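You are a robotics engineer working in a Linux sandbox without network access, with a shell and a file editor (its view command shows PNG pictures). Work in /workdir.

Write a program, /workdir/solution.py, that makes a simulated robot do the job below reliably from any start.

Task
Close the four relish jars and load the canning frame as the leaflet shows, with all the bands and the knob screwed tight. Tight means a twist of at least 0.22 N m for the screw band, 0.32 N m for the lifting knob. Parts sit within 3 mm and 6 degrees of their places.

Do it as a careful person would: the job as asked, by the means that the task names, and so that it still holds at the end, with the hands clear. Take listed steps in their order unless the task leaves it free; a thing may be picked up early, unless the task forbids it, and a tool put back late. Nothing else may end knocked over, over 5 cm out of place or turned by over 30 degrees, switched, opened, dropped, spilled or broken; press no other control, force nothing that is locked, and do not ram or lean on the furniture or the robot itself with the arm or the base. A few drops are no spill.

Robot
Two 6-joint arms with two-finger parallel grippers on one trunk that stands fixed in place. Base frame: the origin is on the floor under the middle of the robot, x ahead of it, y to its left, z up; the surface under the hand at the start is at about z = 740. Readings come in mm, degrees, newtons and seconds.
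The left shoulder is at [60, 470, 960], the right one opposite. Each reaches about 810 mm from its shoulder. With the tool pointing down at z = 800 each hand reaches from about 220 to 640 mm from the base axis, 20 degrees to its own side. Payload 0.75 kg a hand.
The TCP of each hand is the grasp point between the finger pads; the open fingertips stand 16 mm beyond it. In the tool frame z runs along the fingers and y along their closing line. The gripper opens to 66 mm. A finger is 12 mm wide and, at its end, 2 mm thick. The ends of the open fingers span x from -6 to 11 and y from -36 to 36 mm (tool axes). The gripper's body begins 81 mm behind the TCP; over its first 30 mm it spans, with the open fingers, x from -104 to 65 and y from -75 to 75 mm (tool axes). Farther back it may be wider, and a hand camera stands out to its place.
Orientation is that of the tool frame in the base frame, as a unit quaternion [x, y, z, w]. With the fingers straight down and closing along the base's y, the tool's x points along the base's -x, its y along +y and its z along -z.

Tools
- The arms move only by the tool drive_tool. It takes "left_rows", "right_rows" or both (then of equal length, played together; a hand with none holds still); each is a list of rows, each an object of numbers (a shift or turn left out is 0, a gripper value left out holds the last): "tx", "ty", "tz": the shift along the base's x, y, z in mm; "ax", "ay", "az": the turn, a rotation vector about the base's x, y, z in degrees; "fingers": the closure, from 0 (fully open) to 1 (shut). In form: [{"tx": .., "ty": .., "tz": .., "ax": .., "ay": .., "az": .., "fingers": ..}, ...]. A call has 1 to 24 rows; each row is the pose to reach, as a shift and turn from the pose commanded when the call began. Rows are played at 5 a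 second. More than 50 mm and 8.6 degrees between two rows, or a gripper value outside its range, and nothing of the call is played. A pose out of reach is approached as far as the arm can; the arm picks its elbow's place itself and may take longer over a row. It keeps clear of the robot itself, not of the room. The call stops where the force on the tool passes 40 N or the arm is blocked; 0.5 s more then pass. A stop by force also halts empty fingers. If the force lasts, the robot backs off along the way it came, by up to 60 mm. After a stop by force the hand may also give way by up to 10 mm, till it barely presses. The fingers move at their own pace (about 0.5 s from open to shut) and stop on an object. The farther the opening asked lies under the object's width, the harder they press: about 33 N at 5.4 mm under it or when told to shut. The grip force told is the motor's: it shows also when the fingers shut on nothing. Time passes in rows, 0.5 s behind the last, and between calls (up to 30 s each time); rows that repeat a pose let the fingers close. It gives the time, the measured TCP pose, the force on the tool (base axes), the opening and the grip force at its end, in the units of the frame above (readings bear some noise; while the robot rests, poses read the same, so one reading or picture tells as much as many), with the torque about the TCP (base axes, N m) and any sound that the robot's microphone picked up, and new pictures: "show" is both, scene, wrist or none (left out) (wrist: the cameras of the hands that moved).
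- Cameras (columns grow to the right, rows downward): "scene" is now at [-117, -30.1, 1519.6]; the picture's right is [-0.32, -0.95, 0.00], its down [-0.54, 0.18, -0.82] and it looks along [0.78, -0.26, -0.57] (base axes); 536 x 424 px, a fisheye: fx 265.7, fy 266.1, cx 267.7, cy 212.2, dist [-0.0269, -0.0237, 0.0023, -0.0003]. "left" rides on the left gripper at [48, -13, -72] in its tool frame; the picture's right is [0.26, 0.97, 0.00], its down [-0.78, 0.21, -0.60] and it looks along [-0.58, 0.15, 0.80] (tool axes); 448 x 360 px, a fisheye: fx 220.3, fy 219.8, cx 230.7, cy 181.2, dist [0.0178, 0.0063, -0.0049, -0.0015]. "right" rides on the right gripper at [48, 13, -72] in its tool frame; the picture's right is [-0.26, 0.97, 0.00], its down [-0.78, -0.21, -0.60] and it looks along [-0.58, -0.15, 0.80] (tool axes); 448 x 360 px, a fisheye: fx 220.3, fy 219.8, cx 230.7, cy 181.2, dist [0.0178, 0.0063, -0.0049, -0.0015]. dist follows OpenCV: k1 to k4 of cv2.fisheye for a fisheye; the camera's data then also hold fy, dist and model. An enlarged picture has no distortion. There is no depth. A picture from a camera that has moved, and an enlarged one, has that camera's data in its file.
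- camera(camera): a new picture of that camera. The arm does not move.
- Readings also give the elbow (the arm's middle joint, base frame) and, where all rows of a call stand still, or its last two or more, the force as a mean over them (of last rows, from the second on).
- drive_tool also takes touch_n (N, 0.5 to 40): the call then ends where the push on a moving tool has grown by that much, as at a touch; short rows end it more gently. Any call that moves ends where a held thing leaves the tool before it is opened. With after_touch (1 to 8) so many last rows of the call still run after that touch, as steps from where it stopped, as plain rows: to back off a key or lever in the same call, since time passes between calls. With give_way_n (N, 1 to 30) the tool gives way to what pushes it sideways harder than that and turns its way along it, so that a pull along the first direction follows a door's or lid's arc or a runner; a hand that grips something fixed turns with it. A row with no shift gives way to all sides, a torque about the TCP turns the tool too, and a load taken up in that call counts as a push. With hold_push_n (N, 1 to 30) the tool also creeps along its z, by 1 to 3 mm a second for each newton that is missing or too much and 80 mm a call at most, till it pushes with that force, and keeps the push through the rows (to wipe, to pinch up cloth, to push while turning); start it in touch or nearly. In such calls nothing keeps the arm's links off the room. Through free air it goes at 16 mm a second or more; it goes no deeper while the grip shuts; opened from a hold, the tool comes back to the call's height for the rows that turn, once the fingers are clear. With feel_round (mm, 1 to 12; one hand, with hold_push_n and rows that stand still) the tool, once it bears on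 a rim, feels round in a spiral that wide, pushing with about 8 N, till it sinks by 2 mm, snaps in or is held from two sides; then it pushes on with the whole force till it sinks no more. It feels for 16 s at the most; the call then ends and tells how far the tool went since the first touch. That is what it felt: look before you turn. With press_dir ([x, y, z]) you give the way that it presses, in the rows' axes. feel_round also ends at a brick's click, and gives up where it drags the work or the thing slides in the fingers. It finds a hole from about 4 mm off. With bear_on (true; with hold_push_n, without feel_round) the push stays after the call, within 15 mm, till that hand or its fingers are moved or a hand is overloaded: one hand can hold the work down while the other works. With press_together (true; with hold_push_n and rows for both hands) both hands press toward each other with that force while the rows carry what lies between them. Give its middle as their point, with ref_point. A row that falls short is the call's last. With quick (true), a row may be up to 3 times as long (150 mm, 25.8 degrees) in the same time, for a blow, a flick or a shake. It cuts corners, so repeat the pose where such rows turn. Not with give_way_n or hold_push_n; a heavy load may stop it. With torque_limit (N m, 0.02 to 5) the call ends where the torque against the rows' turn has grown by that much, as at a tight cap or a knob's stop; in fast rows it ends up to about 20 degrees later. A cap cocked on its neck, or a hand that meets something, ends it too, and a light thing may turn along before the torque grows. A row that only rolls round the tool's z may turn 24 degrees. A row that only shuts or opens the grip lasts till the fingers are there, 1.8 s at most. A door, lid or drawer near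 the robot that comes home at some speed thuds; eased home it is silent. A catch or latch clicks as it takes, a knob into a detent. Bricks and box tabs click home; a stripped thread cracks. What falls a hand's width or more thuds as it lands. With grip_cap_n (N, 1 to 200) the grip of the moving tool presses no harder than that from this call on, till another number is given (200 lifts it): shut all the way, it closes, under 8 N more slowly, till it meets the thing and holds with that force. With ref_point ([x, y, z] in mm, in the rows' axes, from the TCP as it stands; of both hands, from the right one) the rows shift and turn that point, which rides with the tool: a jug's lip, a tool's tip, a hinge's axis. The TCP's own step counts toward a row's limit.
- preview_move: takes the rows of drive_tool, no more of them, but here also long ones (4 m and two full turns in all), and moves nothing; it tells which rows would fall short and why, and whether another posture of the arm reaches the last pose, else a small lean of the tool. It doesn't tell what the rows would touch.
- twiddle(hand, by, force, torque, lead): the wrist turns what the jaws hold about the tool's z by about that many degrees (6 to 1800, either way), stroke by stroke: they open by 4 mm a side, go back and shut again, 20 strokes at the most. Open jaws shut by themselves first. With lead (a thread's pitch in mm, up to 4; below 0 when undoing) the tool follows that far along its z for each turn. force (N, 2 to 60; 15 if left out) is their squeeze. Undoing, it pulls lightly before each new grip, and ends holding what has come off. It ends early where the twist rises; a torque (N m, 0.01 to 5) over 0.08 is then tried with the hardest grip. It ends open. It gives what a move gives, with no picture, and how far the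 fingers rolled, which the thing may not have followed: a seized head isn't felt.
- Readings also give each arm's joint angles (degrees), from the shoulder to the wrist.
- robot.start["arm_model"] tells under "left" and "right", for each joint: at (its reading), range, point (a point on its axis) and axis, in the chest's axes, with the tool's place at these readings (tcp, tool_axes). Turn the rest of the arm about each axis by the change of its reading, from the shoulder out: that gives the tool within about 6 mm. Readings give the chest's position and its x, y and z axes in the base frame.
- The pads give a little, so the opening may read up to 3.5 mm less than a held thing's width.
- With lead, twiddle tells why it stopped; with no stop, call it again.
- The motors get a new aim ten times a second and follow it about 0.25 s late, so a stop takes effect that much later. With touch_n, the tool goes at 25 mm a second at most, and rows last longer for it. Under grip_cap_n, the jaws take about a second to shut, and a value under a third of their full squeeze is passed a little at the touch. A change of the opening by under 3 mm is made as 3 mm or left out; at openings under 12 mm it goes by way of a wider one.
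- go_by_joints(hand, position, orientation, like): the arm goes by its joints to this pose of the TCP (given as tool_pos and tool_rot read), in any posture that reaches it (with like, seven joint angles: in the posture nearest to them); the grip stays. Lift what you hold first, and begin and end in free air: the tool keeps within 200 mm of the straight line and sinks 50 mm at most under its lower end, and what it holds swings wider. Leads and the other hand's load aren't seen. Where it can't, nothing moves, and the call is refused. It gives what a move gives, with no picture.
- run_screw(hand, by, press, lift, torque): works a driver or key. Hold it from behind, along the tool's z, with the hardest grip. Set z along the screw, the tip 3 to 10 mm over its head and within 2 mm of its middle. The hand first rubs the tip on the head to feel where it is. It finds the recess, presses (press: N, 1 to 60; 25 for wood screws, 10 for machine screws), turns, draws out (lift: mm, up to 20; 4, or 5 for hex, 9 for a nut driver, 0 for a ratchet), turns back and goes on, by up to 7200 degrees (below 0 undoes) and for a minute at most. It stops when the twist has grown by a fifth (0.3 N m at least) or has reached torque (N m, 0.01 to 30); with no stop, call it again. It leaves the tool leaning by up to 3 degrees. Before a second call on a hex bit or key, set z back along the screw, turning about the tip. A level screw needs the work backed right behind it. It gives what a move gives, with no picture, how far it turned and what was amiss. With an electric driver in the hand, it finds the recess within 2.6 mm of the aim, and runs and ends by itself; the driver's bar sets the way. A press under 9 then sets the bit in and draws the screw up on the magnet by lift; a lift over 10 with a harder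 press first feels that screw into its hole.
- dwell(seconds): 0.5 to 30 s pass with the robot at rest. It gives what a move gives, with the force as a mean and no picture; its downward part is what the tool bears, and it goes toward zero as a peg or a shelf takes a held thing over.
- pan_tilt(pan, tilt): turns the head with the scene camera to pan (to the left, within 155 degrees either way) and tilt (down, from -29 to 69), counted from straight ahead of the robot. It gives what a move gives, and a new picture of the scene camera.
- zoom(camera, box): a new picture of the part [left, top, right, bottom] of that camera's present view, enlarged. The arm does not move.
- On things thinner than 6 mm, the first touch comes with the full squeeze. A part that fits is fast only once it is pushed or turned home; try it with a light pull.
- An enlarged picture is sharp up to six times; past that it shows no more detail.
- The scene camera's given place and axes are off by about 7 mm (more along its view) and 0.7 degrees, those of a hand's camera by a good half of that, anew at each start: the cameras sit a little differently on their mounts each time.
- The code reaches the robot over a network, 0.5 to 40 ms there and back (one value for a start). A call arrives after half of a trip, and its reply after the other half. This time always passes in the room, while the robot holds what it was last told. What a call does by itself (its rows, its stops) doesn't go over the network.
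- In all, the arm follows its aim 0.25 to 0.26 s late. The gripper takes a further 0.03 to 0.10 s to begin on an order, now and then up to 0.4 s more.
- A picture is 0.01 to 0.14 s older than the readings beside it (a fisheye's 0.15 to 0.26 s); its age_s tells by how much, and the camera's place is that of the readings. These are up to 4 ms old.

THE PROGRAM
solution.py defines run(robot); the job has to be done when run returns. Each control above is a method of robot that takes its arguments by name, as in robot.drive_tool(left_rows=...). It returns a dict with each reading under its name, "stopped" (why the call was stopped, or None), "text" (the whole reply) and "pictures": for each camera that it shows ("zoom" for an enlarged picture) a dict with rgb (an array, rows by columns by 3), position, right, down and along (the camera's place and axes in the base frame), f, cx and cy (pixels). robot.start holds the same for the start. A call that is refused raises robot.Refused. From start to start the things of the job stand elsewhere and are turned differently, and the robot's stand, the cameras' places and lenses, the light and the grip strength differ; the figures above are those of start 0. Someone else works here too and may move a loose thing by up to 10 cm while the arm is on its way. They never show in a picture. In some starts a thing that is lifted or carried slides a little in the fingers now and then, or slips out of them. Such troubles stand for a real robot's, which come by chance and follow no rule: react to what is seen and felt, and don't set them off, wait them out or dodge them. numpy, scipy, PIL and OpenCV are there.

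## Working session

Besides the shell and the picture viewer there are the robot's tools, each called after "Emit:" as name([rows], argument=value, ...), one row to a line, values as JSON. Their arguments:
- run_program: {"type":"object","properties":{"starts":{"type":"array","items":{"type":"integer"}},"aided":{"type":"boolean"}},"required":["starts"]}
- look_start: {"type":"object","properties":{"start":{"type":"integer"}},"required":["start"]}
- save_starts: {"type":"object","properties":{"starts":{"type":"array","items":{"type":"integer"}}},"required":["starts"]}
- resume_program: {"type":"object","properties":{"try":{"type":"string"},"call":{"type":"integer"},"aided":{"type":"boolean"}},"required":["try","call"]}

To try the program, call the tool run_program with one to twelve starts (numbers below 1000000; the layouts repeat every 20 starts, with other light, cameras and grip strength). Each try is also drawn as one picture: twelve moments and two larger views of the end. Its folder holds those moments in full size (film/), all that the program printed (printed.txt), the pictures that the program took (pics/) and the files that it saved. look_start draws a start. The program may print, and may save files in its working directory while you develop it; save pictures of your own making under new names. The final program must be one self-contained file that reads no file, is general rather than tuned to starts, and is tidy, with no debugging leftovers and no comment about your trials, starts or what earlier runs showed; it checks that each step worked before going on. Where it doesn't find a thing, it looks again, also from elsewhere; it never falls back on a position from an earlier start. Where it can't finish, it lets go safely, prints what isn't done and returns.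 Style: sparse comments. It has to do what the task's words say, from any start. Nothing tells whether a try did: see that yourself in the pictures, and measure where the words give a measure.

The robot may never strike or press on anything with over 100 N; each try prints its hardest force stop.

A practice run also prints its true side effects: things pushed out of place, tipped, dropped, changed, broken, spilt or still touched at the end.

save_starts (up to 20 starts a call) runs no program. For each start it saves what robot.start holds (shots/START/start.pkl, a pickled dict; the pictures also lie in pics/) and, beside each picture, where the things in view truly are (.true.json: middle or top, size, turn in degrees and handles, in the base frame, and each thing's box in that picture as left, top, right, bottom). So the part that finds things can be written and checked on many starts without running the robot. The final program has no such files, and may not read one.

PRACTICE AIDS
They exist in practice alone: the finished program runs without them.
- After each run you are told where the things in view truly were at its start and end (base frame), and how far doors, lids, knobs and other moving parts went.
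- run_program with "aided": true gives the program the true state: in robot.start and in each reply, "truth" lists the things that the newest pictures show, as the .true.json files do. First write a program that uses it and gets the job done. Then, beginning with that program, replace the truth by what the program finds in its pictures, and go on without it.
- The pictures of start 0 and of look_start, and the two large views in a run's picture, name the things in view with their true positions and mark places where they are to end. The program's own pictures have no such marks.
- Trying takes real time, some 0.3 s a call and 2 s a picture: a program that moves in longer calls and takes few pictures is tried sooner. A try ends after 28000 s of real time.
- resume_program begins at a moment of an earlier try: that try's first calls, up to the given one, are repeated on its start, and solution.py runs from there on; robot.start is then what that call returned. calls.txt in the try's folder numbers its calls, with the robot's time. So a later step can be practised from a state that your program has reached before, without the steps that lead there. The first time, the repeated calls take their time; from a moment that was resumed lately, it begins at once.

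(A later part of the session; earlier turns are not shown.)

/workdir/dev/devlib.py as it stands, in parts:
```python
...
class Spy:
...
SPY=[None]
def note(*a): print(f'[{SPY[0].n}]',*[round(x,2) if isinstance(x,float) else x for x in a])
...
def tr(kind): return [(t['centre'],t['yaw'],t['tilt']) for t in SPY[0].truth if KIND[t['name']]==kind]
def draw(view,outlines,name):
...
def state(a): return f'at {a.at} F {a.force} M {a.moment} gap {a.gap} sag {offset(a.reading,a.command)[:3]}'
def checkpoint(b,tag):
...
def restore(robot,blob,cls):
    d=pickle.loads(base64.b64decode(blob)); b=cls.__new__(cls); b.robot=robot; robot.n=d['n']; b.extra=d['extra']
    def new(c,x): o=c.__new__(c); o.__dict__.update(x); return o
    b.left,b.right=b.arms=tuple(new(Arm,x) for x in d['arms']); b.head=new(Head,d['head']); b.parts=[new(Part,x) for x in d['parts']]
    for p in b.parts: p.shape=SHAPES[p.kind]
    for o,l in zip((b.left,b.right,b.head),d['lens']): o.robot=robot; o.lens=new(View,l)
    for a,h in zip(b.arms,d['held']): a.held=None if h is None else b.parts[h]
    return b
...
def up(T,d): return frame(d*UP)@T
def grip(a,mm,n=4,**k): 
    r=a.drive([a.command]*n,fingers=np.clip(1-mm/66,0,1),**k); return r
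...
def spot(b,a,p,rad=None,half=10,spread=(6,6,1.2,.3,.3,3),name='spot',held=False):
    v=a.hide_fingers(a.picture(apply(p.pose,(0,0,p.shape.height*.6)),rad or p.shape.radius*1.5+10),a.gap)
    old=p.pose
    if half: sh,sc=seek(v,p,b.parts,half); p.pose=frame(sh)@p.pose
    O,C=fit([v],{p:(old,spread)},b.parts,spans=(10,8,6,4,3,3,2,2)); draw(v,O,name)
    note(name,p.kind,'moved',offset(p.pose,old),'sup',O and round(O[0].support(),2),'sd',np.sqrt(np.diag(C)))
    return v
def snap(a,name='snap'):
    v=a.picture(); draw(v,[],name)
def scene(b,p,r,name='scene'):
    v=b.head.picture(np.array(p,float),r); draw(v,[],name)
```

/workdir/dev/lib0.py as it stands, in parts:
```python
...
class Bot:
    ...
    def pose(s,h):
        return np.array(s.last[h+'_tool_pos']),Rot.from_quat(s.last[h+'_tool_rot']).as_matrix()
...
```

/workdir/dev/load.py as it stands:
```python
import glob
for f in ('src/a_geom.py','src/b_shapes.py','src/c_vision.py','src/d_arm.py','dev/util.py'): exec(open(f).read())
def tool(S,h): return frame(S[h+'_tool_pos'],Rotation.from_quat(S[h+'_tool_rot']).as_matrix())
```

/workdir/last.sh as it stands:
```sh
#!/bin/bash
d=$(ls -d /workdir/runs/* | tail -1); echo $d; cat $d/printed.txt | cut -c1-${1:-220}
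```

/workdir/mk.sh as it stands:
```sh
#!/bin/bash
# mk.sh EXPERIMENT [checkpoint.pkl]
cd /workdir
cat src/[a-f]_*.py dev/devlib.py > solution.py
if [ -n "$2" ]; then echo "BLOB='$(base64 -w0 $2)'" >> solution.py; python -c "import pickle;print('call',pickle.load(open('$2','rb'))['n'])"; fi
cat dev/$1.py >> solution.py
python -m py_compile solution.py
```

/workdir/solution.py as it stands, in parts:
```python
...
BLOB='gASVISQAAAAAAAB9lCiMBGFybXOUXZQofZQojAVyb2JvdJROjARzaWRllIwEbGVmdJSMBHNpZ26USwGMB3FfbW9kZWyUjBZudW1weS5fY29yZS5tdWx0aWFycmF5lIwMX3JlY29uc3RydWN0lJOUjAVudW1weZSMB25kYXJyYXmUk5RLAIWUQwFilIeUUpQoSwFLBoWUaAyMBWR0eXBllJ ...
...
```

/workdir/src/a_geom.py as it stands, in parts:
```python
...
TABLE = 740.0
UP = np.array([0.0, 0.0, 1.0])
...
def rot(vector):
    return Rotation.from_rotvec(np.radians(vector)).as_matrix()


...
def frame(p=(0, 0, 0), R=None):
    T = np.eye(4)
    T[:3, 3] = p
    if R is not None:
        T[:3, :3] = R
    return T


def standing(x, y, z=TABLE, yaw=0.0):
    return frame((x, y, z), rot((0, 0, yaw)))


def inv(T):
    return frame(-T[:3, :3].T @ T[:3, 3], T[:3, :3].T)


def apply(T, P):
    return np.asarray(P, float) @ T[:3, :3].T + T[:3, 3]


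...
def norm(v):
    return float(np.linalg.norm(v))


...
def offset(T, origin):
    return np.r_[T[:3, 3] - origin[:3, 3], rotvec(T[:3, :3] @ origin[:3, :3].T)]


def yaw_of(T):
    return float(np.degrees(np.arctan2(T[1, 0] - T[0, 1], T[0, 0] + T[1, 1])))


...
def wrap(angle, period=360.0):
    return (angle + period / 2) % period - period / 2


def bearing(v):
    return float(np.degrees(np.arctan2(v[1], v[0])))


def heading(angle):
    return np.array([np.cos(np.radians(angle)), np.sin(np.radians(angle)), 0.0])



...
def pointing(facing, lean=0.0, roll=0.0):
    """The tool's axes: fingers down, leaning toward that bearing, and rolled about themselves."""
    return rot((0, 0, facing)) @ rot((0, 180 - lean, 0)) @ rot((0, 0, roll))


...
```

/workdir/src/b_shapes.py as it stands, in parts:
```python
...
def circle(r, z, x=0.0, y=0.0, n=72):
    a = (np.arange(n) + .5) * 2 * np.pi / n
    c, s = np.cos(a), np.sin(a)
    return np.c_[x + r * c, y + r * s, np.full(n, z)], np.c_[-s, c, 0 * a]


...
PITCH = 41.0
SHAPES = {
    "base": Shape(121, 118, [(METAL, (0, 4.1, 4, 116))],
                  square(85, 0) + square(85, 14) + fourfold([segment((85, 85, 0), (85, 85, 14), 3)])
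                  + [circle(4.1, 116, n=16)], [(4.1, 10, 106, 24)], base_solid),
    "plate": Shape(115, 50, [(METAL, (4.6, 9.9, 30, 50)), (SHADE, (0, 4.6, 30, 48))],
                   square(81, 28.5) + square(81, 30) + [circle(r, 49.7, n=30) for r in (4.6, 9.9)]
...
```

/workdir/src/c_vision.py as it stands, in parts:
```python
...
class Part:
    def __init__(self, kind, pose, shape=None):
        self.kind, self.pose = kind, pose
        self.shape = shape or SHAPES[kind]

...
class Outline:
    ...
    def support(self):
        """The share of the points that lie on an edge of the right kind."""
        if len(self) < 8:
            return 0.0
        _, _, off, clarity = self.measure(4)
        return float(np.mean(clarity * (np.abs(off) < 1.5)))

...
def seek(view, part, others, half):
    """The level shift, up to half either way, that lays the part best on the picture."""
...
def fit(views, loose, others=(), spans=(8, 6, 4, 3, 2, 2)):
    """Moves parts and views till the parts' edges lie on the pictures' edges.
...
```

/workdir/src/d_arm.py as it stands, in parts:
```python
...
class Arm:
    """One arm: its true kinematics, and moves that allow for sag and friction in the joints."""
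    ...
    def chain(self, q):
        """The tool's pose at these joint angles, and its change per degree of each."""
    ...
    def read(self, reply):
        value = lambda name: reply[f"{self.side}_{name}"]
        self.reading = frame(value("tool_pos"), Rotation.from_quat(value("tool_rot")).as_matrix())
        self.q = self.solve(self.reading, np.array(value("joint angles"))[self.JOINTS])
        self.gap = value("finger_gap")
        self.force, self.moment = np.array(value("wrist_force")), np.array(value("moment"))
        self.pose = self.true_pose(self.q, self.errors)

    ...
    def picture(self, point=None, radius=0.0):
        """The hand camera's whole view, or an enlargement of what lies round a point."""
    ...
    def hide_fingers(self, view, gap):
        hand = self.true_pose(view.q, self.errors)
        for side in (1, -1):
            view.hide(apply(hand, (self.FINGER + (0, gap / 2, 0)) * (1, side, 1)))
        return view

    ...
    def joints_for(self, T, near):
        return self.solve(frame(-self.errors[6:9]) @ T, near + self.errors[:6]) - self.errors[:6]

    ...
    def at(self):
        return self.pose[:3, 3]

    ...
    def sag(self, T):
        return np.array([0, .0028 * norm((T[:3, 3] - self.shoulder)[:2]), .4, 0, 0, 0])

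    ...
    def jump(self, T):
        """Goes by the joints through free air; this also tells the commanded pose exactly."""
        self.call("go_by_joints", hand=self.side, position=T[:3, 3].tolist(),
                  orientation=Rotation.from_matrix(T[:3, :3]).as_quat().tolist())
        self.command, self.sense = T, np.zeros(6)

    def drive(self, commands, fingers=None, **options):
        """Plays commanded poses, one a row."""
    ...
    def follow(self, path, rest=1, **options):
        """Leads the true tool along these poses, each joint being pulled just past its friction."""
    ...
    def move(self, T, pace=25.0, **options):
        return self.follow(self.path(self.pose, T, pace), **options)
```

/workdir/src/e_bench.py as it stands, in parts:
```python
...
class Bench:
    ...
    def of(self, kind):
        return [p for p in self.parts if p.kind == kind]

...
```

View /workdir/tmp/a.png

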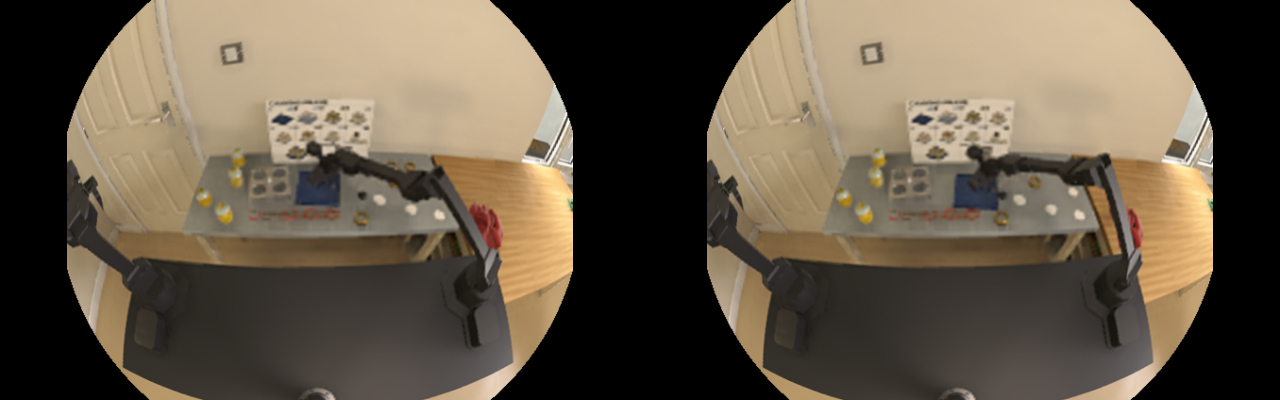

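```bash
cd /workdir && cat > dev/an8e.py <<'E'
exec(open('dev/load.py').read())
for s in (2,5,7,8,11,17):
    L=pickle.load(open(f'runs/008_start{s}/log.pkl','rb')); S=pickle.load(open(f'shots/{s}/start.pkl','rb'))
    class R: start=S
    for h in('left',):
      for mode in (0,1):
        a=Arm(R,h); A=[];Y=[]
        for l in L:
            if l['name']=='drive_tool' and h+'_rows' in l['args'] and h+'_mean force' in l['rep']:
                a.read(l['state']); a.command=frame(*l['cmd'][h]); Jm=a.chain(a.q)[1].copy()
                Jm[:3]*=180/np.pi/1000; d=np.radians(a.q-a.q_command); r=norm((a.at-a.shoulder)[:2])/500
                B=np.linalg.inv(Jm.T)[:3] if mode==0 else np.linalg.pinv(Jm[:3].T)
                A.append(np.c_[B*d,-B[:,1]*r,-B[:,2]]); Y.append(l['rep'][h+'_mean force'])
        A=np.vstack(A);Y=np.concatenate(Y); c=np.linalg.lstsq(A,Y,rcond=None)
        print(s,mode,c[0].round(1),np.sqrt(c[1]/len(Y)),Y.std().round(2))
E
python dev/an8e.py
```

```text
2 0 [  5.8  41.4  14.5   1.2 -27.9   4.1   0.8   0. ] [1.55] 2.57
2 1 [     3.      44.9    104.1    -31.1    104.5 -51870.9      0.9      0.7] [1.93] 2.57
5 0 [ 14.4  28.4  23.9   9.1 -32.4   0.8   0.5   0.1] [1.29] 2.36
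5 1 [    12.9     45.5    117.6     11.5     66.3 -61489.3      1.       0.9] [1.53] 2.36
7 0 [ 21.4  36.3  31.4 -25.  -57.8   5.3   0.6   0.2] [1.18] 2.78
7 1 [    21.      56.6    141.7      3.3    101.8 -44783.8      1.1      1.1] [1.64] 2.78
8 0 [  1.9  24.2  24.6  56.4 -45.2 -11.    0.4   0. ] [2.] 2.86
8 1 [     -0.1      36.4     170.4      45.9     215.7 1318792.3       0.6       1.2] [1.77] 2.86
11 0 [  49.5   32.8   60.8 -414.4 -128.7  -19.9    0.7    0.3] [2.22] 4.46
11 1 [    117.8      56.7     225.6     257.4     193.9 -148782.6       1.1       1.1] [2.74] 4.46
17 0 [  9.3  31.5  40.5 -64.8 -53.6  -2.6   0.5   0.3] [1.24] 2.61
17 1 [   16.1    42.5   175.1    45.1   119.6 20934.1     0.7     1.3] [1.4] 2.61
```

```bash
cd /workdir && cat >> src/b_shapes.py <<'E'


# ---------------------------------------------------------------- keeping clear

class Bulk:
    """The room a thing takes: upright tubes (r0, r1, z0, z1) and boxes (half x, half y, z0, z1)."""

    def __init__(self, tubes=(), boxes=()):
        self.tubes, self.boxes = tubes, boxes
        self.radius = max([t[1] for t in tubes] + [np.hypot(*b[:2]) for b in boxes])
        rims = [circle(r, z, n=int(r) + 6)[0] for _, r, *heights in tubes for z in heights]
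        slabs = [lattice((-x, -y, z0), (x, y, z1), 12) for x, y, z0, z1 in boxes if x < 100 and y < 100]
        self.points = np.vstack(rims + slabs + [np.zeros((1, 3))])

    def distance(self, P):
        r, x, y, z = np.hypot(P[:, 0], P[:, 1]), np.abs(P[:, 0]), np.abs(P[:, 1]), P[:, 2]
        gaps = [(np.maximum(r - r1, r0 - r if r0 else -r1), np.maximum(z0 - z, z - z1)) for r0, r1, z0, z1 in self.tubes]
        gaps += [(x - hx, y - hy, np.maximum(z0 - z, z - z1)) for hx, hy, z0, z1 in self.boxes]
        return min(float(np.min(np.linalg.norm(np.maximum(g, 0), axis=0) + np.minimum(np.max(g, 0), 0))) for g in gaps)


def lattice(low, high, step):
    ticks = [np.linspace(a, b, int(np.ceil((b - a) / step)) + 1) for a, b in zip(low, high)]
    return np.stack(np.meshgrid(*ticks), -1).reshape(-1, 3)


@lru_cache(maxsize=None)
def hand_points(opening):
    """Points on the fingers, the camera and the gripper's body, in the tool's frame."""
    depth = (-81, -45, -20, 16)
    fingers = []
    for z in np.linspace(-81, 16, 21):
        x0, x1, y0, y1 = (np.interp(z, depth, v) for v in ((-32, -28, -14, -2.5), (32, 29, 19, 9), (3, 3, 2.5, 0),
                                                           (36, 23, 14, 1.5)))
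        fingers.append(lattice((x0, y0, z), (x1, y1, z), 8) + (0, opening / 2, 0))
    fingers = np.vstack(fingers)
    return np.vstack([fingers, fingers * (1, -1, 1), lattice((32, -32, -81), (66, 32, -62), 10),
                      lattice((-104, -75, -81), (65, 75, -81), 11), lattice((-110, -75, -130), (65, 75, -105), 30)])


BULKS = {
    "base": Bulk([(0, 4.1, 0, 118)], [(85, 85, 0, 14)]),
    "plate": Bulk([(0, 9.9, 30, 50)], [(81, 81, 0, 30)]),
    "jar": Bulk([(0, 28.2, 0, 57), (0, 23.7, 57, 75)]),
    "ring": Bulk([(19.7, 23.6, 0, 4)]),
    "lid": Bulk([(0, 16.5, 0, 8), (0, 23.4, 8, 12)]),
    "band": Bulk([(0, 26.8, 0, 19)]),
    "cross": Bulk([(0, 11, 0, 18)], [(84.2, 8, 0, 2), (8, 84.2, 0, 2)]),
    "knob": Bulk([(0, 9.5, 0, 12), (0, 18.2, 12, 24)]),
    "rail": Bulk([], [(4, 152, 0, 8)]),
    "leaflet": Bulk([], [(100, 235, 0, 400)]),
    "wall": Bulk([], [(100, 1500, 0, 900)]),
}


def clearance(P, parts, enough=40.0):
    """How far these points stay from the parts, up to a distance that is enough."""
    low, high = P[:, :2].min(0), P[:, :2].max(0)
    for part in parts:
        bulk, middle = BULKS[part.kind], part.at[:2]
        if norm(np.clip(middle, low, high) - middle) < bulk.radius + enough + 20:
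            enough = min(enough, bulk.distance(apply(inv(part.pose), P)))
    return enough
E
sed -i '1i from functools import lru_cache\n' src/a_geom.py
python - <<'E'
s=open('/workdir/src/c_vision.py').read()
s=s.replace("shape or SHAPES[kind]","shape or SHAPES.get(kind)")
open('/workdir/src/c_vision.py','w').write(s)
s=open('/workdir/src/d_arm.py').read()
s+='''
    def reaches(self, T):
        return norm(apply(T, (0, 0, -200)) - self.shoulder) < 584

    def nudge(self, T):
        """One correction toward a pose that is nearly reached."""
        miss = self.joints_for(T, self.q) - self.q
        moving = np.abs(miss) > (.04, .08, .06, .1, .1, .3)
        turning = moving & (np.sign(miss) != self.sense)
        self.sense = np.where(moving, np.sign(miss), self.sense)
        self.drive([self.chain(self.q_command + miss * moving + 1.7 * self.FRICTION * self.sense * turning)[0]] * 3)

    def settle(self, T, within=.8, height=2.0, tries=6):
        for _ in range(tries):
            miss = offset(T, self.pose)
            if norm(miss[:2]) < within and abs(miss[2]) < height and norm(miss[3:]) < 1:
                return True
            self.nudge(T)
        return False

    def set_fingers(self, opening, **options):
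        self.drive([self.command] * 4, fingers=np.clip(1 - opening / 66, 0, 1), **options)
'''
open('/workdir/src/d_arm.py','w').write(s)
s=open('/workdir/dev/devlib.py').read()
s+='''
def held_fit(b,a,p,targets,rad=60,name='held',hs=(2,2,2,3,3,3),ts=(3,3,1.2,.3,.3,2),centre=None):
    p.pose=a.pose@a.grip
    v=a.hide_fingers(a.picture(apply(a.pose,(0,0,25)) if centre is None else centre,rad) if rad else a.picture(),a.gap)
    loose={p:(p.pose,hs),**{t:(t.pose,ts) for t in targets}}
    O,C=fit([v],loose,b.parts,spans=(12,10,8,6,4,3,2,2)); draw(v,O,name); sd=np.sqrt(np.diag(C)).reshape(-1,6)
    a.grip=inv(a.pose)@p.pose
    for (t,(old,_)),s in zip(loose.items(),sd): note(name,t.kind,'moved',offset(t.pose,old),'sup',[round(o.support(),2) for o in O if o.part is t],'sd',s)
def pick(b,a,p,tip,opening,facing,lean,x=1.5,close=0,hover=60,**k):
    def G(): 
        R=pointing(facing,lean); return frame(apply(p.pose,(0,0,tip+5))-R@(x,0,11),R)
    a.move(up(G(),hover),30,fingers=1-opening/66); spot(b,a,p)
    a.move(up(G(),22),10); spot(b,a,p,half=0,spread=(2,2,1.2,.3,.3,2)); a.settle(up(G(),22),1.2,5)
    a.move(G(),5); a.settle(G(),1.2,1); note('at grasp',offset(a.pose,G()),state(a))
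    a.grip=inv(a.pose)@p.pose; a.held=p
    a.set_fingers(close,**k); note('closed',state(a)); a.grip[1,3]=0
    return G()
def rise(a,z,pace=15):
    T=a.pose.copy(); T[2,3]=z; a.move(T,pace)
'''
open('/workdir/dev/devlib.py','w').write(s)
E
cat > dev/e8.py <<'E'
def run(robot):
    robot=SPY[0]=Spy(robot); b=restore(robot,BLOB,Bench); a=b.left
    base=b.of('base')[0]; p=b.of('plate')[0]
    a.jump(frame((420,380,1020),pointing(-14)))
    f1=bearing(base.at-a.shoulder); turn=wrap(yaw_of(base.pose)-yaw_of(p.pose),90); lean=35
    note('turn',turn)
    T=pick(b,a,p,34,40,f1-turn,lean)
    a.move(up(T,30),8); note(state(a),offset(a.pose,up(T,30))); held_fit(b,a,p,[],0); held_fit(b,a,p,[],45,centre=apply(p.pose,(0,0,40)))
    yaw=yaw_of(p.pose)+wrap(yaw_of(base.pose)-yaw_of(p.pose),90)
    def goal(z): 
        return standing(*base.at[:2],TABLE+z,yaw+wrap(yaw_of(base.pose)-yaw,90))@inv(a.grip)
    a.move(up(T,135),15); note(state(a)); a.move(goal(135),20); note(state(a),offset(a.pose,goal(135)))
    held_fit(b,a,p,[base],0); scene(b,base.at+90*UP,130)
    a.move(goal(98),6); note(state(a),offset(a.pose,goal(98))); held_fit(b,a,p,[base],0); held_fit(b,a,p,[base],45,centre=apply(p.pose,(0,0,30)));scene(b,base.at+90*UP,130)
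    checkpoint(b,'over')
E
./mk.sh e8 runs/013_start2/ck_cal.pkl
cat > dbg.py <<'E'
import sys,glob,cv2,numpy as np
run=sys.argv[1] if sys.argv[1]!='-' else sorted(glob.glob('/workdir/runs/*'))[-1]
if not run.startswith('/'): run=glob.glob(f'/workdir/runs/{run}*')[0]
fs=sorted(glob.glob(run+'/dbg/*.jpg')); sel=sys.argv[2] if len(sys.argv)>2 else 'True'
fs=[f for f in fs if eval(sel,dict(n=int(f.split('/')[-1][:4]),t=f.split('/')[-1][5:-4]))]
c=int(sys.argv[3]) if len(sys.argv)>3 else 4; S=int(sys.argv[4]) if len(sys.argv)>4 else 400
fs=fs[:24]; M=np.zeros((S*((len(fs)+c-1)//c),S*min(c,len(fs)),3),np.uint8)
for k,f in enumerate(fs):
    i=cv2.imread(f); s=S/max(i.shape[:2]); i=cv2.resize(i,None,fx=s,fy=s,interpolation=cv2.INTER_AREA if s<1 else cv2.INTER_CUBIC)[:S,:S]
    M[k//c*S:k//c*S+i.shape[0],k%c*S:k%c*S+i.shape[1]]=i
cv2.imwrite('/workdir/tmp/a.png',M)
E
```

```text
call 43
```

Emit:
resume_program(try="013_start2", call=43, aided=true)

```text
start 2: the program ran to its end; ended at 92 s after 23 calls; force stops 0; side effects: rack plate is still touched; rack plate does not stay where it was left; picture: runs/016_start2/film.png
truly, at the start (base frame, mm): canning frame base middle [556.0, -20.0, 799.0], turned -95.0 degrees; jar spacer plate middle [578.0, 177.0, 765.0], turned -83.0 degrees; corn relish jar middle [726.0, 340.0, 778.0], turned 140.0 degrees; sealing ring middle [430.0, 224.0, 742.0], turned -100.0 degrees; jar lid middle [406.0, -493.0, 746.0], turned -99.0 degrees; corn relish jar middle [494.0, 443.0, 778.0], turned 149.0 degrees; sealing ring middle [425.0, 87.0, 750.0], turned -90.0 degrees; jar lid middle [526.0, -505.0, 746.0], turned 17.0 degrees; corn relish jar middle [603.0, 322.0, 778.0], turned -8.0 degrees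; sealing ring middle [425.0, 9.0, 750.0], turned -90.0 degrees; jar lid middle [439.0, -377.0, 746.0], turned 67.0 degrees; corn relish jar middle [417.0, 334.0, 778.0], turned -170.0 degrees; sealing ring middle [423.0, -65.0, 750.0], turned -84.0 degrees; jar lid middle [490.0, -254.0, 746.0], turned 4.0 degrees; hold-down cross middle [630.0, -230.0, 749.0], turned -90.0 degrees; screw band middle [403.0, -171.0, 749.0], turned -19.0 degrees
truly, at the end (base frame, mm): canning frame base middle [556.0, -20.0, 799.0], turned -95.0 degrees; jar spacer plate middle [555.0, -18.0, 865.0], turned -94.0 degrees; corn relish jar middle [726.0, 340.0, 778.0], turned 140.0 degrees; jar lid middle [406.0, -493.0, 746.0], turned -99.0 degrees; corn relish jar middle [494.0, 443.0, 778.0], turned 149.0 degrees; jar lid middle [526.0, -505.0, 746.0], turned 17.0 degrees; corn relish jar middle [603.0, 322.0, 778.0], turned -8.0 degrees; jar lid middle [439.0, -377.0, 746.0], turned 67.0 degrees; corn relish jar middle [417.0, 334.0, 778.0], turned -170.0 degrees; jar lid middle [490.0, -254.0, 746.0], turned 4.0 degrees; hold-down cross middle [630.0, -230.0, 749.0], turned -90.0 degrees; screw band middle [403.0, -171.0, 749.0], turned -19.0 degrees; screw band middle [583.0, -341.0, 749.0], turned -93.0 degrees; screw band middle [682.0, -349.0, 749.0], turned -107.0 degrees; screw band middle [681.0, -440.0, 749.0], turned -159.0 degrees; lifting knob middle [507.0, -189.0, 752.0], turned -8.0 degrees
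[44] turn -11.67
[46] spot plate moved [ 4.85 -0.73  0.73 -0.18 -0.43 -0.23] sup 0.83 sd [0.11 0.08 0.12 0.11 0.13 0.08]
[48] spot plate moved [-1.51  1.96 -0.3   0.02  0.12  0.25] sup 0.78 sd [0.14 0.08 0.12 0.11 0.14 0.09]
[54] at grasp [ 0.08 -0.58 -0.14 -0.    0.02 -0.24] at [576.46 181.3  789.16] F [ 0.9  0.2 -1.8] M [-0.03 -0.1   0.04] gap 40.0 sag [ -5.66   4.83 -24.96]
[55] closed at [576.32 181.08 790.75] F [ 0.6  0.5 -0.4] M [-0.08 -0.12  0.01] gap 19.3 sag [ -5.76   4.63 -23.36]
[56] at [574.11 180.86 815.07] F [ 3.6 -2.6 -4.1] M [-0.02 -0.1   0.04] gap 19.0 sag [ -6.89   3.13 -33.21] [-2.26 -1.03 -4.23  0.42  0.52 -0.58]
[57] held plate moved [-0.21  1.37 -1.44 -0.47 -0.32  0.51] sup [0.72] sd [0.17 0.13 0.1  0.13 0.17 0.12]
[58] held plate moved [ 0.8  -0.72 -1.1   0.48  1.06 -0.08] sup [0.7] sd [0.26 0.29 0.16 0.34 0.19 0.27]
[59] at [575.01 182.06 921.37] F [ 0.7  0.6 -3.8] M [-0.05 -0.08  0.  ] gap 19.0 sag [ -4.19   3.14 -36.78]
[60] at [552.01 -15.46 925.66] F [-7.4  6.7 -2.7] M [-0.07 -0.05  0.01] gap 19.0 sag [  0.92   4.46 -15.18] [ 1.32  2.21 -0.58  0.16  0.34  0.26]
[61] held plate moved [-0.72  0.53 -0.03  1.03 -0.76  0.06] sup [0.67] sd [0.14 0.14 0.1  0.14 0.14 0.12]
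[61] held base moved [ 1.06  2.87  1.05  0.07 -0.15 -0.1 ] sup [0.48] sd [0.72 0.5  0.88 0.23 0.19 0.5 ]
[63] at [552.82 -13.74 890.35] F [ 1.6 -0.8 -0.7] M [0.11 0.1  0.01] gap 19.0 sag [-2.4   0.93 -9.16] [-0.33  0.67  1.09  0.47  0.04  0.17]
[64] held plate moved [-0.29  0.35  0.4  -0.06  0.01  0.04] sup [0.68] sd [0.17 0.17 0.12 0.16 0.18 0.13]
[64] held base moved [-0.97  0.75  0.5   0.02 -0.04 -0.28] sup [0.34] sd [0.79 0.64 0.75 0.26 0.27 0.74]
[65] held plate moved [-0.31  0.13 -0.37 -0.16  1.94  0.17] sup [0.62] sd [0.25 0.31 0.16 0.25 0.19 0.2 ]
[65] held base moved [ 0.86 -0.09  0.22 -0.01 -0.   -1.33] sup [0.14] sd [1.05 0.91 1.07 0.27 0.29 1.03]
[66] checkpoint over
```

```bash
cd /workdir && ./last.sh | head -12; python dbg.py - True 5 360
```

```text
/workdir/runs/016_start2
[44] turn -11.67
[46] spot plate moved [ 4.85 -0.73  0.73 -0.18 -0.43 -0.23] sup 0.83 sd [0.11 0.08 0.12 0.11 0.13 0.08]
[48] spot plate moved [-1.51  1.96 -0.3   0.02  0.12  0.25] sup 0.78 sd [0.14 0.08 0.12 0.11 0.14 0.09]
[54] at grasp [ 0.08 -0.58 -0.14 -0.    0.02 -0.24] at [576.46 181.3  789.16] F [ 0.9  0.2 -1.8] M [-0.03 -0.1   0.04] gap 40.0 sag [ -5.66   4.83 -24.96]
[55] closed at [576.32 181.08 790.75] F [ 0.6  0.5 -0.4] M [-0.08 -0.12  0.01] gap 19.3 sag [ -5.76   4.63 -23.36]
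[56] at [574.11 180.86 815.07] F [ 3.6 -2.6 -4.1] M [-0.02 -0.1   0.04] gap 19.0 sag [ -6.89   3.13 -33.21] [-2.26 -1.03 -4.23  0.42  0.52 -0.58]
[57] held plate moved [-0.21  1.37 -1.44 -0.47 -0.32  0.51] sup [0.72] sd [0.17 0.13 0.1  0.13 0.17 0.12]
[58] held plate moved [ 0.8  -0.72 -1.1   0.48  1.06 -0.08] sup [0.7] sd [0.26 0.29 0.16 0.34 0.19 0.27]
[59] at [575.01 182.06 921.37] F [ 0.7  0.6 -3.8] M [-0.05 -0.08  0.  ] gap 19.0 sag [ -4.19   3.14 -36.78]
[60] at [552.01 -15.46 925.66] F [-7.4  6.7 -2.7] M [-0.07 -0.05  0.01] gap 19.0 sag [  0.92   4.46 -15.18] [ 1.32  2.21 -0.58  0.16  0.34  0.26]
[61] held plate moved [-0.72  0.53 -0.03  1.03 -0.76  0.06] sup [0.67] sd [0.14 0.14 0.1  0.14 0.14 0.12]
```

View /workdir/tmp/a.png

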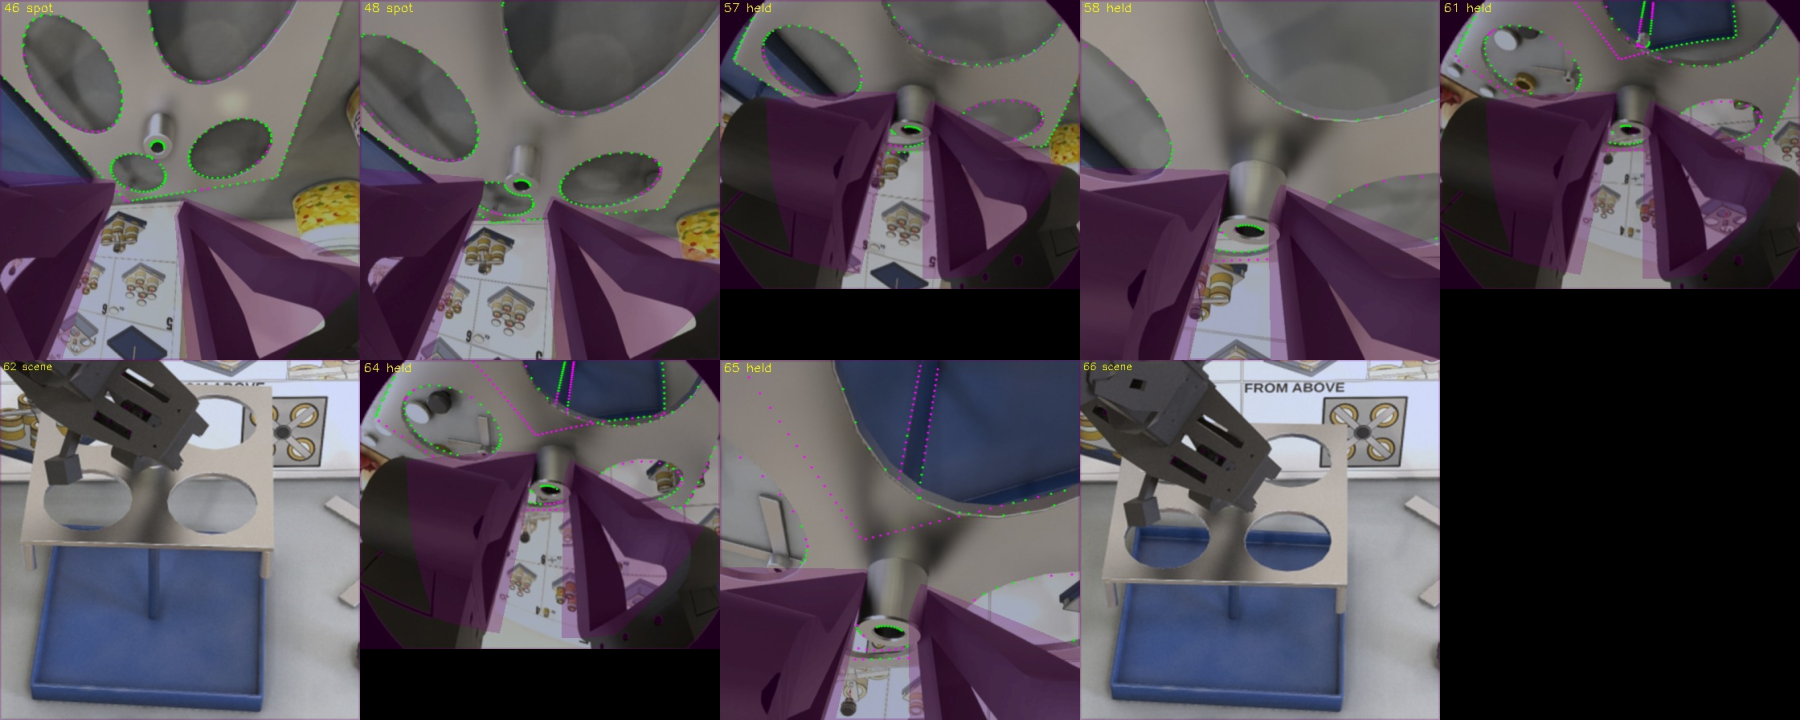

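```bash
cd /workdir && cat > dev/e9.py <<'E'
def run(robot):
    robot=SPY[0]=Spy(robot); b=restore(robot,BLOB,Bench); a=b.left
    base=b.of('base')[0]; p=b.of('plate')[0]; yaw=yaw_of(p.pose)
    def goal(z): 
        return standing(*base.at[:2],TABLE+z,yaw+wrap(yaw_of(base.pose)-yaw,90))@inv(a.grip)
    def rel(): return offset(a.pose,goal(0))
    a.move(goal(80),3); note(rel(),a.force)
    for R in (1.5,3,4.5,6):
        if rel()[2]<84: break
        for k in range(4):
            a.follow([frame(R*heading(t))@goal(80) for t in np.arange(0,90,30)+90*k],rest=0); note(R,rel(),a.force)
    scene(b,base.at+90*UP,130)
    if rel()[2]<84:
        for z in (60,40,20,10,0,-4):
            a.move(goal(z),5); note(z,rel(),a.force)
        scene(b,base.at+40*UP,130); note(tr('base'),tr('plate'))
        a.set_fingers(36); snap(a); a.move(up(a.pose,110),15); scene(b,base.at+40*UP,130); note(tr('base'),tr('plate'))
        a.held=None; p.pose=standing(*base.at[:2],TABLE+4,yaw_of(p.pose)); checkpoint(b,'plate')
E
./mk.sh e9 runs/016_start2/ck_over.pkl
```

```text
call 66
```

Emit:
resume_program(try="016_start2", call=66, aided=true)

```text
start 2: the program ran to its end; ended at 111 s after 17 calls; force stops 0; side effects: none; picture: runs/017_start2/film.png
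truly, at the start (base frame, mm): canning frame base middle [556.0, -20.0, 799.0], turned -95.0 degrees; jar spacer plate middle [578.0, 177.0, 765.0], turned -83.0 degrees; corn relish jar middle [726.0, 340.0, 778.0], turned 140.0 degrees; sealing ring middle [430.0, 224.0, 742.0], turned -100.0 degrees; jar lid middle [406.0, -493.0, 746.0], turned -99.0 degrees; corn relish jar middle [494.0, 443.0, 778.0], turned 149.0 degrees; sealing ring middle [425.0, 87.0, 750.0], turned -90.0 degrees; jar lid middle [526.0, -505.0, 746.0], turned 17.0 degrees; corn relish jar middle [603.0, 322.0, 778.0], turned -8.0 degrees; sealing ring middle [425.0, 9.0, 750.0], turned -90.0 degrees; jar lid middle [439.0, -377.0, 746.0], turned 67.0 degrees; corn relish jar middle [417.0, 334.0, 778.0], turned -170.0 degrees; sealing ring middle [423.0, -65.0, 750.0], turned -84.0 degrees; jar lid middle [490.0, -254.0, 746.0], turned 4.0 degrees; hold-down cross middle [630.0, -230.0, 749.0], turned -90.0 degrees; screw band middle [403.0, -171.0, 749.0], turned -19.0 degrees
truly, at the end (base frame, mm): canning frame base middle [554.0, -19.0, 799.0], turned -95.0 degrees; jar spacer plate middle [554.0, -19.0, 771.0], turned -95.0 degrees; jar lid middle [406.0, -493.0, 746.0], turned -99.0 degrees; corn relish jar middle [494.0, 443.0, 778.0], turned 149.0 degrees; sealing ring middle [425.0, 87.0, 750.0], turned -90.0 degrees; jar lid middle [526.0, -505.0, 746.0], turned 17.0 degrees; corn relish jar middle [603.0, 322.0, 778.0], turned -8.0 degrees; sealing ring middle [425.0, 9.0, 750.0], turned -90.0 degrees; jar lid middle [439.0, -377.0, 746.0], turned 67.0 degrees; corn relish jar middle [417.0, 334.0, 778.0], turned -170.0 degrees; sealing ring middle [423.0, -65.0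, 750.0], turned -84.0 degrees; jar lid middle [490.0, -254.0, 746.0], turned 4.0 degrees; hold-down cross middle [630.0, -230.0, 749.0], turned -90.0 degrees; screw band middle [403.0, -171.0, 749.0], turned -19.0 degrees; screw band middle [583.0, -341.0, 749.0], turned -93.0 degrees; screw band middle [682.0, -349.0, 749.0], turned -107.0 degrees
[67] [ 0.75 -0.42 86.95 -0.36 -0.29  0.01] [ 5.4 -5.9 -1.5]
[68] 1.5 [ 0.75 -0.23 86.48 -0.37 -0.21 -0.28] [-1.9  0.6 -3.4]
[69] 1.5 [ 0.73 -0.24 86.98 -0.35 -0.06 -0.16] [-0.5  1.6 -3.8]
[70] 1.5 [ 1.44 -0.33 80.43  0.13 -0.14 -0.13] [-4.9  4.9 -1.2]
[71] 1.5 [ 2.08 -0.86 78.95  0.19  0.38 -0.06] [-6.9  6.2 -1.2]
[73] 60 [ 0.38  0.42 61.09  0.1  -0.25 -0.03] [ 3.8 -3.6  0.5]
[74] 40 [-1.04  1.13 37.66  0.4   0.24 -0.2 ] [-2.4  3.7  0.4]
[75] 20 [-0.86  0.89 18.33  0.15  0.34 -0.02] [ 0.   0.2 -1.1]
[76] 10 [-0.92  0.32  8.08  0.49  0.2   0.  ] [-5.7  5.8  0.2]
[77] 0 [ 0.56 -0.32  4.99 -0.06 -0.08  0.14] [-2.3  1.5  5.6]
[78] -4 [ 1.5  -1.18  4.49 -0.34 -0.48  0.13] [-2.5  3.   6.9]
[79] [([554.0, -19.0, 799.0], -95.0, 0)] [([555.0, -20.0, 771.0], -94.0, 0)]
[83] [([554.0, -19.0, 799.0], -95.0, 0)] [([554.0, -19.0, 771.0], -95.0, 0)]
[83] checkpoint plate
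```

```bash
cd /workdir && python dbg.py - True 4 400
```

```text
(no output)
```

View /workdir/tmp/a.png

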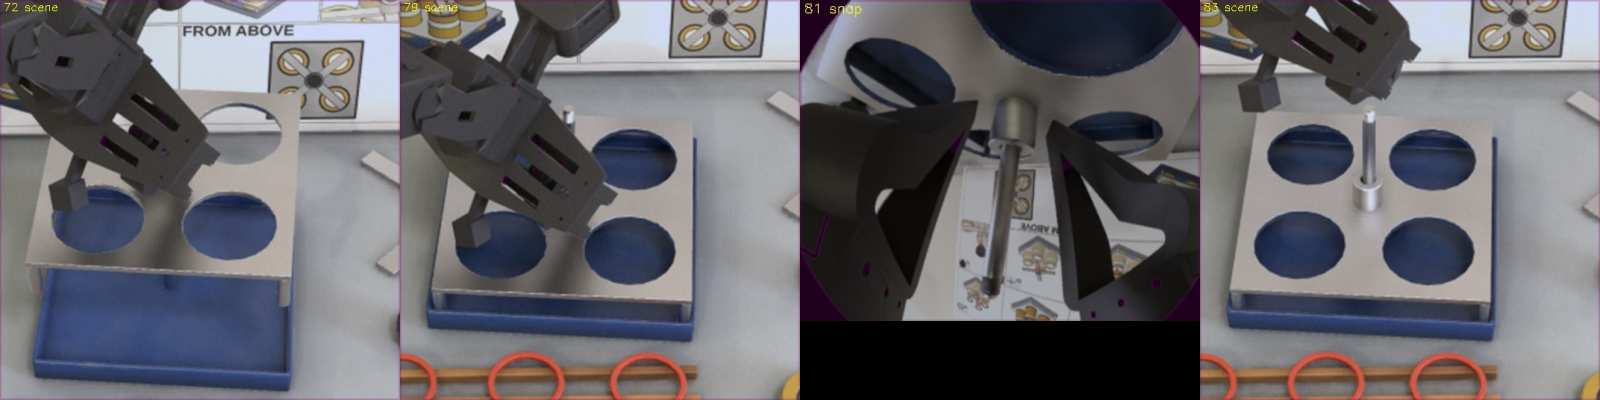

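```bash
cd /workdir && cat >> dev/devlib.py <<'E'
def hole(base,k): return apply(base.pose,rot((0,0,90*k))@(PITCH,PITCH,6))
def frame_fit(b,a):
    base=b.of('base')[0]; p=b.of('plate')[0]; old=p.pose
    v=a.hide_fingers(a.picture(),a.gap); sh,sc=seek(v,p,b.parts,12)
    for q in b.parts:
        if norm((q.at-base.at)[:2])<70 and q is not a.held: q.pose=frame(sh)@q.pose
    loose={q:(q.pose,(4,4,1.2,.3,.3,4)) for q in (p,base)}
    O,C=fit([v],loose,b.parts,spans=(10,8,6,4,3,3,2,2)); draw(v,O,'frame')
    note('frame',offset(p.pose,old),offset(base.pose,p.pose),[round(o.support(),2) for o in O])
    base.pose=standing(*p.at[:2],p.at[2]-6,yaw_of(p.pose))
def drag(b,a,to,lean):
    base=b.of('base')[0]; f=bearing((base.at+to)/2-a.shoulder); R=pointing(f,lean)
    G=lambda: frame(base.at+75*UP-R@(1.5,0,11),R)
    a.move(up(G(),70),20,fingers=.4); frame_fit(b,a); a.move(G(),10); a.settle(G(),1.5,4); T=G(); a.set_fingers(0)
    E=frame(np.r_[(to-base.at)[:2],0]); a.move(E@T,8); note('drag',offset(a.pose,E@T),state(a)); a.settle(E@T,4,6,3); note('drag',offset(a.pose,E@T),state(a))
    D=frame(np.r_[(a.at-T[:3,3])[:2],0])
    for q in b.parts:
        if norm((q.at-base.at)[:2])<70 and q is not base: q.pose=D@q.pose
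    base.pose=D@base.pose
    a.drive([a.chain(a.q-a.sag(a.pose))[0]]*2); a.sense*=0
    a.set_fingers(40); a.move(up(a.pose,70),15); frame_fit(b,a)
def insert(b,a,goal,z_ok,over=5,Rs=(1.5,3,4.5)):
    def rel(): return offset(a.pose,goal(0))
    a.move(goal(z_ok-over),3); note('ins',rel(),a.force)
    for R in Rs:
        for k in range(4):
            if rel()[2]<z_ok: return True
            a.follow([frame(R*heading(t))@goal(z_ok-over) for t in np.arange(0,90,30)+90*k],rest=0); note(R,rel(),a.force)
    return rel()[2]<z_ok
E
cat > dev/e10.py <<'E'
def run(robot):
    robot=SPY[0]=Spy(robot); b=restore(robot,BLOB,Bench); a=b.left
    base=b.of('base')[0]; plate=b.of('plate')[0]; plate.pose=up(plate.pose,2)
    drag(b,a,np.array([548,180,740.]),32); scene(b,base.at+40*UP,160); note(tr('base'),tr('plate'),base.at)
    checkpoint(b,'dragged')
    holes=sorted([hole(base,k) for k in range(4)],key=lambda h:-norm(h-a.shoulder))
    jars=sorted(b.of('jar'),key=lambda j:-norm(j.at-a.shoulder))
    for j,h,lean in list(zip(jars,holes,(35,15,0,0))):
        f0=bearing(j.at-a.shoulder); diag=bearing(h-base.at); f1=diag+180*round((bearing(h-a.shoulder)-diag)/180)
        if abs(wrap(f1-bearing(h-a.shoulder)))>50 and lean: f1=bearing(h-a.shoulder)
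        rise(a,920); R=pointing(f0,lean); a.move(frame((*j.at[:2],900),R),30,fingers=0)
        T=pick(b,a,j,40,66,f0,lean); a.move(up(T,25),8); note(state(a),offset(a.pose,up(T,25))); held_fit(b,a,j,[],70)
        a.move(up(T,130),20); 
        yaw=yaw_of(j.pose)+f1-f0
        def goal(z):
            k=np.argmin([norm(hole(base,k)-h) for k in range(4)]); base.pose=standing(*plate.at[:2],plate.at[2]-6,yaw_of(plate.pose))
            return standing(*(hole(base,k)+z*UP),yaw)@inv(a.grip)
        a.move(goal(124),25); a.move(goal(42),10); held_fit(b,a,j,[plate],0); a.settle(goal(36),.8,3); held_fit(b,a,j,[plate],0)
        ok=insert(b,a,goal,25)
        if not ok: scene(b,base.at+40*UP,130); return
        a.move(goal(-3),5); note(offset(a.pose,goal(0)),state(a)); a.set_fingers(66); j.pose=goal(0)@a.grip; a.held=None
        a.move(up(a.pose,50),10); spot(b,a,j,half=0); scene(b,base.at+40*UP,130); note(j.at,[t for t in tr('jar') if norm(t[0][:2]-j.at[:2])<20],tr('base'))
    checkpoint(b,'jars')
E
./mk.sh e10 runs/017_start2/ck_plate.pkl
```

```text
call 83
```

Emit:
resume_program(try="017_start2", call=83, aided=true)

```text
start 2: the program crashed; ended at 123 s after 7 calls; force stops 0; side effects: none; picture: runs/018_start2/film.png
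truly, at the start (base frame, mm): canning frame base middle [556.0, -20.0, 799.0], turned -95.0 degrees; jar spacer plate middle [578.0, 177.0, 765.0], turned -83.0 degrees; corn relish jar middle [726.0, 340.0, 778.0], turned 140.0 degrees; sealing ring middle [430.0, 224.0, 742.0], turned -100.0 degrees; jar lid middle [406.0, -493.0, 746.0], turned -99.0 degrees; corn relish jar middle [494.0, 443.0, 778.0], turned 149.0 degrees; sealing ring middle [425.0, 87.0, 750.0], turned -90.0 degrees; jar lid middle [526.0, -505.0, 746.0], turned 17.0 degrees; corn relish jar middle [603.0, 322.0, 778.0], turned -8.0 degrees; sealing ring middle [425.0, 9.0, 750.0], turned -90.0 degrees; jar lid middle [439.0, -377.0, 746.0], turned 67.0 degrees; corn relish jar middle [417.0, 334.0, 778.0], turned -170.0 degrees; sealing ring middle [423.0, -65.0, 750.0], turned -84.0 degrees; jar lid middle [490.0, -254.0, 746.0], turned 4.0 degrees; hold-down cross middle [630.0, -230.0, 749.0], turned -90.0 degrees; screw band middle [403.0, -171.0, 749.0], turned -19.0 degrees
truly, at the end (base frame, mm): canning frame base middle [550.0, 113.0, 799.0], turned -96.0 degrees; jar spacer plate middle [550.0, 113.0, 771.0], turned -96.0 degrees; jar lid middle [406.0, -493.0, 746.0], turned -99.0 degrees; corn relish jar middle [494.0, 443.0, 778.0], turned 149.0 degrees; sealing ring middle [425.0, 87.0, 750.0], turned -90.0 degrees; jar lid middle [526.0, -505.0, 746.0], turned 17.0 degrees; corn relish jar middle [603.0, 322.0, 778.0], turned -8.0 degrees; sealing ring middle [425.0, 9.0, 750.0], turned -90.0 degrees; jar lid middle [439.0, -377.0, 746.0], turned 67.0 degrees; corn relish jar middle [417.0, 334.0, 778.0], turned -170.0 degrees; sealing ring middle [423.0, -65.0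, 750.0], turned -84.0 degrees; jar lid middle [490.0, -254.0, 746.0], turned 4.0 degrees; hold-down cross middle [630.0, -230.0, 749.0], turned -90.0 degrees; screw band middle [403.0, -171.0, 749.0], turned -19.0 degrees; screw band middle [583.0, -341.0, 749.0], turned -93.0 degrees; screw band middle [682.0, -349.0, 749.0], turned -107.0 degrees
[85] frame [-1.73  1.74 -0.43  0.08  0.02  0.17] [-1.08 -0.18 -3.75 -0.04 -0.22 -1.13] [0.93, 0.78]
Traceback (most recent call last):
  File "solution.py", line 978, in run
    drag(b,a,np.array([548,180,740.]),32); scene(b,base.at+40*UP,160); note(tr('base'),tr('plate'),base.at)
    ~~~~^^^^^^^^^^^^^^^^^^^^^^^^^^^^^^^^^
  File "solution.py", line 959, in drag
    E=frame(np.r_[(to-base.at)[:2],0]); a.move(E@T,8); note('drag',offset(a.pose,E@T),state(a)); a.settle(E@T,4,6,3); note('drag',offset(a.pose,E@T),state(a))
                                        ~~~~~~^^^^^^^
  File "solution.py", line 672, in move
    return self.follow(self.path(self.pose, T, pace), **options)
           ~~~~~~~~~~~^^^^^^^^^^^^^^^^^^^^^^^^^^^^^^^^^^^^^^^^^^
  File "solution.py", line 651, in follow
    return self.drive(commands + commands[-1:] * rest, **options)
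           ~~~~~~~~~~^^^^^^^^^^^^^^^^^^^^^^^^^^^^^^^^^^^^^^^^^^^^
  File "solution.py", line 640, in drive
    raise Trouble(reply["stopped"] or "a pose is out of reach")
<run_path>.Trouble: stopped in row 21 (left hand): the held thing left the tool; the commanded pose is now the measured one
```

```bash
cd /workdir && ./last.sh 170| head -42; python dbg.py - True 6 300
```

```text
/workdir/runs/018_start2
[85] frame [-1.73  1.74 -0.43  0.08  0.02  0.17] [-1.08 -0.18 -3.75 -0.04 -0.22 -1.13] [0.93, 0.78]
Traceback (most recent call last):
  File "solution.py", line 978, in run
    drag(b,a,np.array([548,180,740.]),32); scene(b,base.at+40*UP,160); note(tr('base'),tr('plate'),base.at)
    ~~~~^^^^^^^^^^^^^^^^^^^^^^^^^^^^^^^^^
  File "solution.py", line 959, in drag
    E=frame(np.r_[(to-base.at)[:2],0]); a.move(E@T,8); note('drag',offset(a.pose,E@T),state(a)); a.settle(E@T,4,6,3); note('drag',offset(a.pose,E@T),state(a))
                                        ~~~~~~^^^^^^^
  File "solution.py", line 672, in move
    return self.follow(self.path(self.pose, T, pace), **options)
           ~~~~~~~~~~~^^^^^^^^^^^^^^^^^^^^^^^^^^^^^^^^^^^^^^^^^^
  File "solution.py", line 651, in follow
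    return self.drive(commands + commands[-1:] * rest, **options)
           ~~~~~~~~~~^^^^^^^^^^^^^^^^^^^^^^^^^^^^^^^^^^^^^^^^^^^^
  File "solution.py", line 640, in drive
    raise Trouble(reply["stopped"] or "a pose is out of reach")
<run_path>.Trouble: stopped in row 21 (left hand): the held thing left the tool; the commanded pose is now the measured one
```

View /workdir/tmp/a.png

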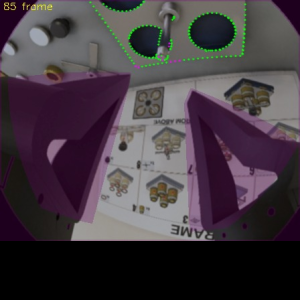

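```bash
cd /workdir && cat > dev/e11.py <<'E'
def run(robot):
    robot=SPY[0]=Spy(robot); b=restore(robot,BLOB,Bench); a=b.left
    base=b.of('base')[0]; plate=b.of('plate')[0]; plate.pose=up(plate.pose,2)
    to=np.array([548,180,740.]); f=bearing((base.at+to)/2-a.shoulder); R=pointing(f,32)
    G=lambda: frame(base.at+75*UP-R@(1.5,0,11),R)
    a.move(up(G(),70),20,fingers=.4); frame_fit(b,a); a.move(G(),10); a.settle(G(),1.5,4); T=G(); a.set_fingers(0)
    for k in range(0,9):
        E=frame(np.r_[(to-base.at)[:2],0]*k/8)
        try: a.move(E@T,8)
        except Trouble as e: note(e); break
        note(offset(a.pose,E@T),state(a),robot.last['left_finger_force']); draw(a.picture(apply(a.pose,(0,0,8)),35),[],'grip'); note(tr('base'))
E
./mk.sh e11 runs/017_start2/ck_plate.pkl
```

```text
call 83
```

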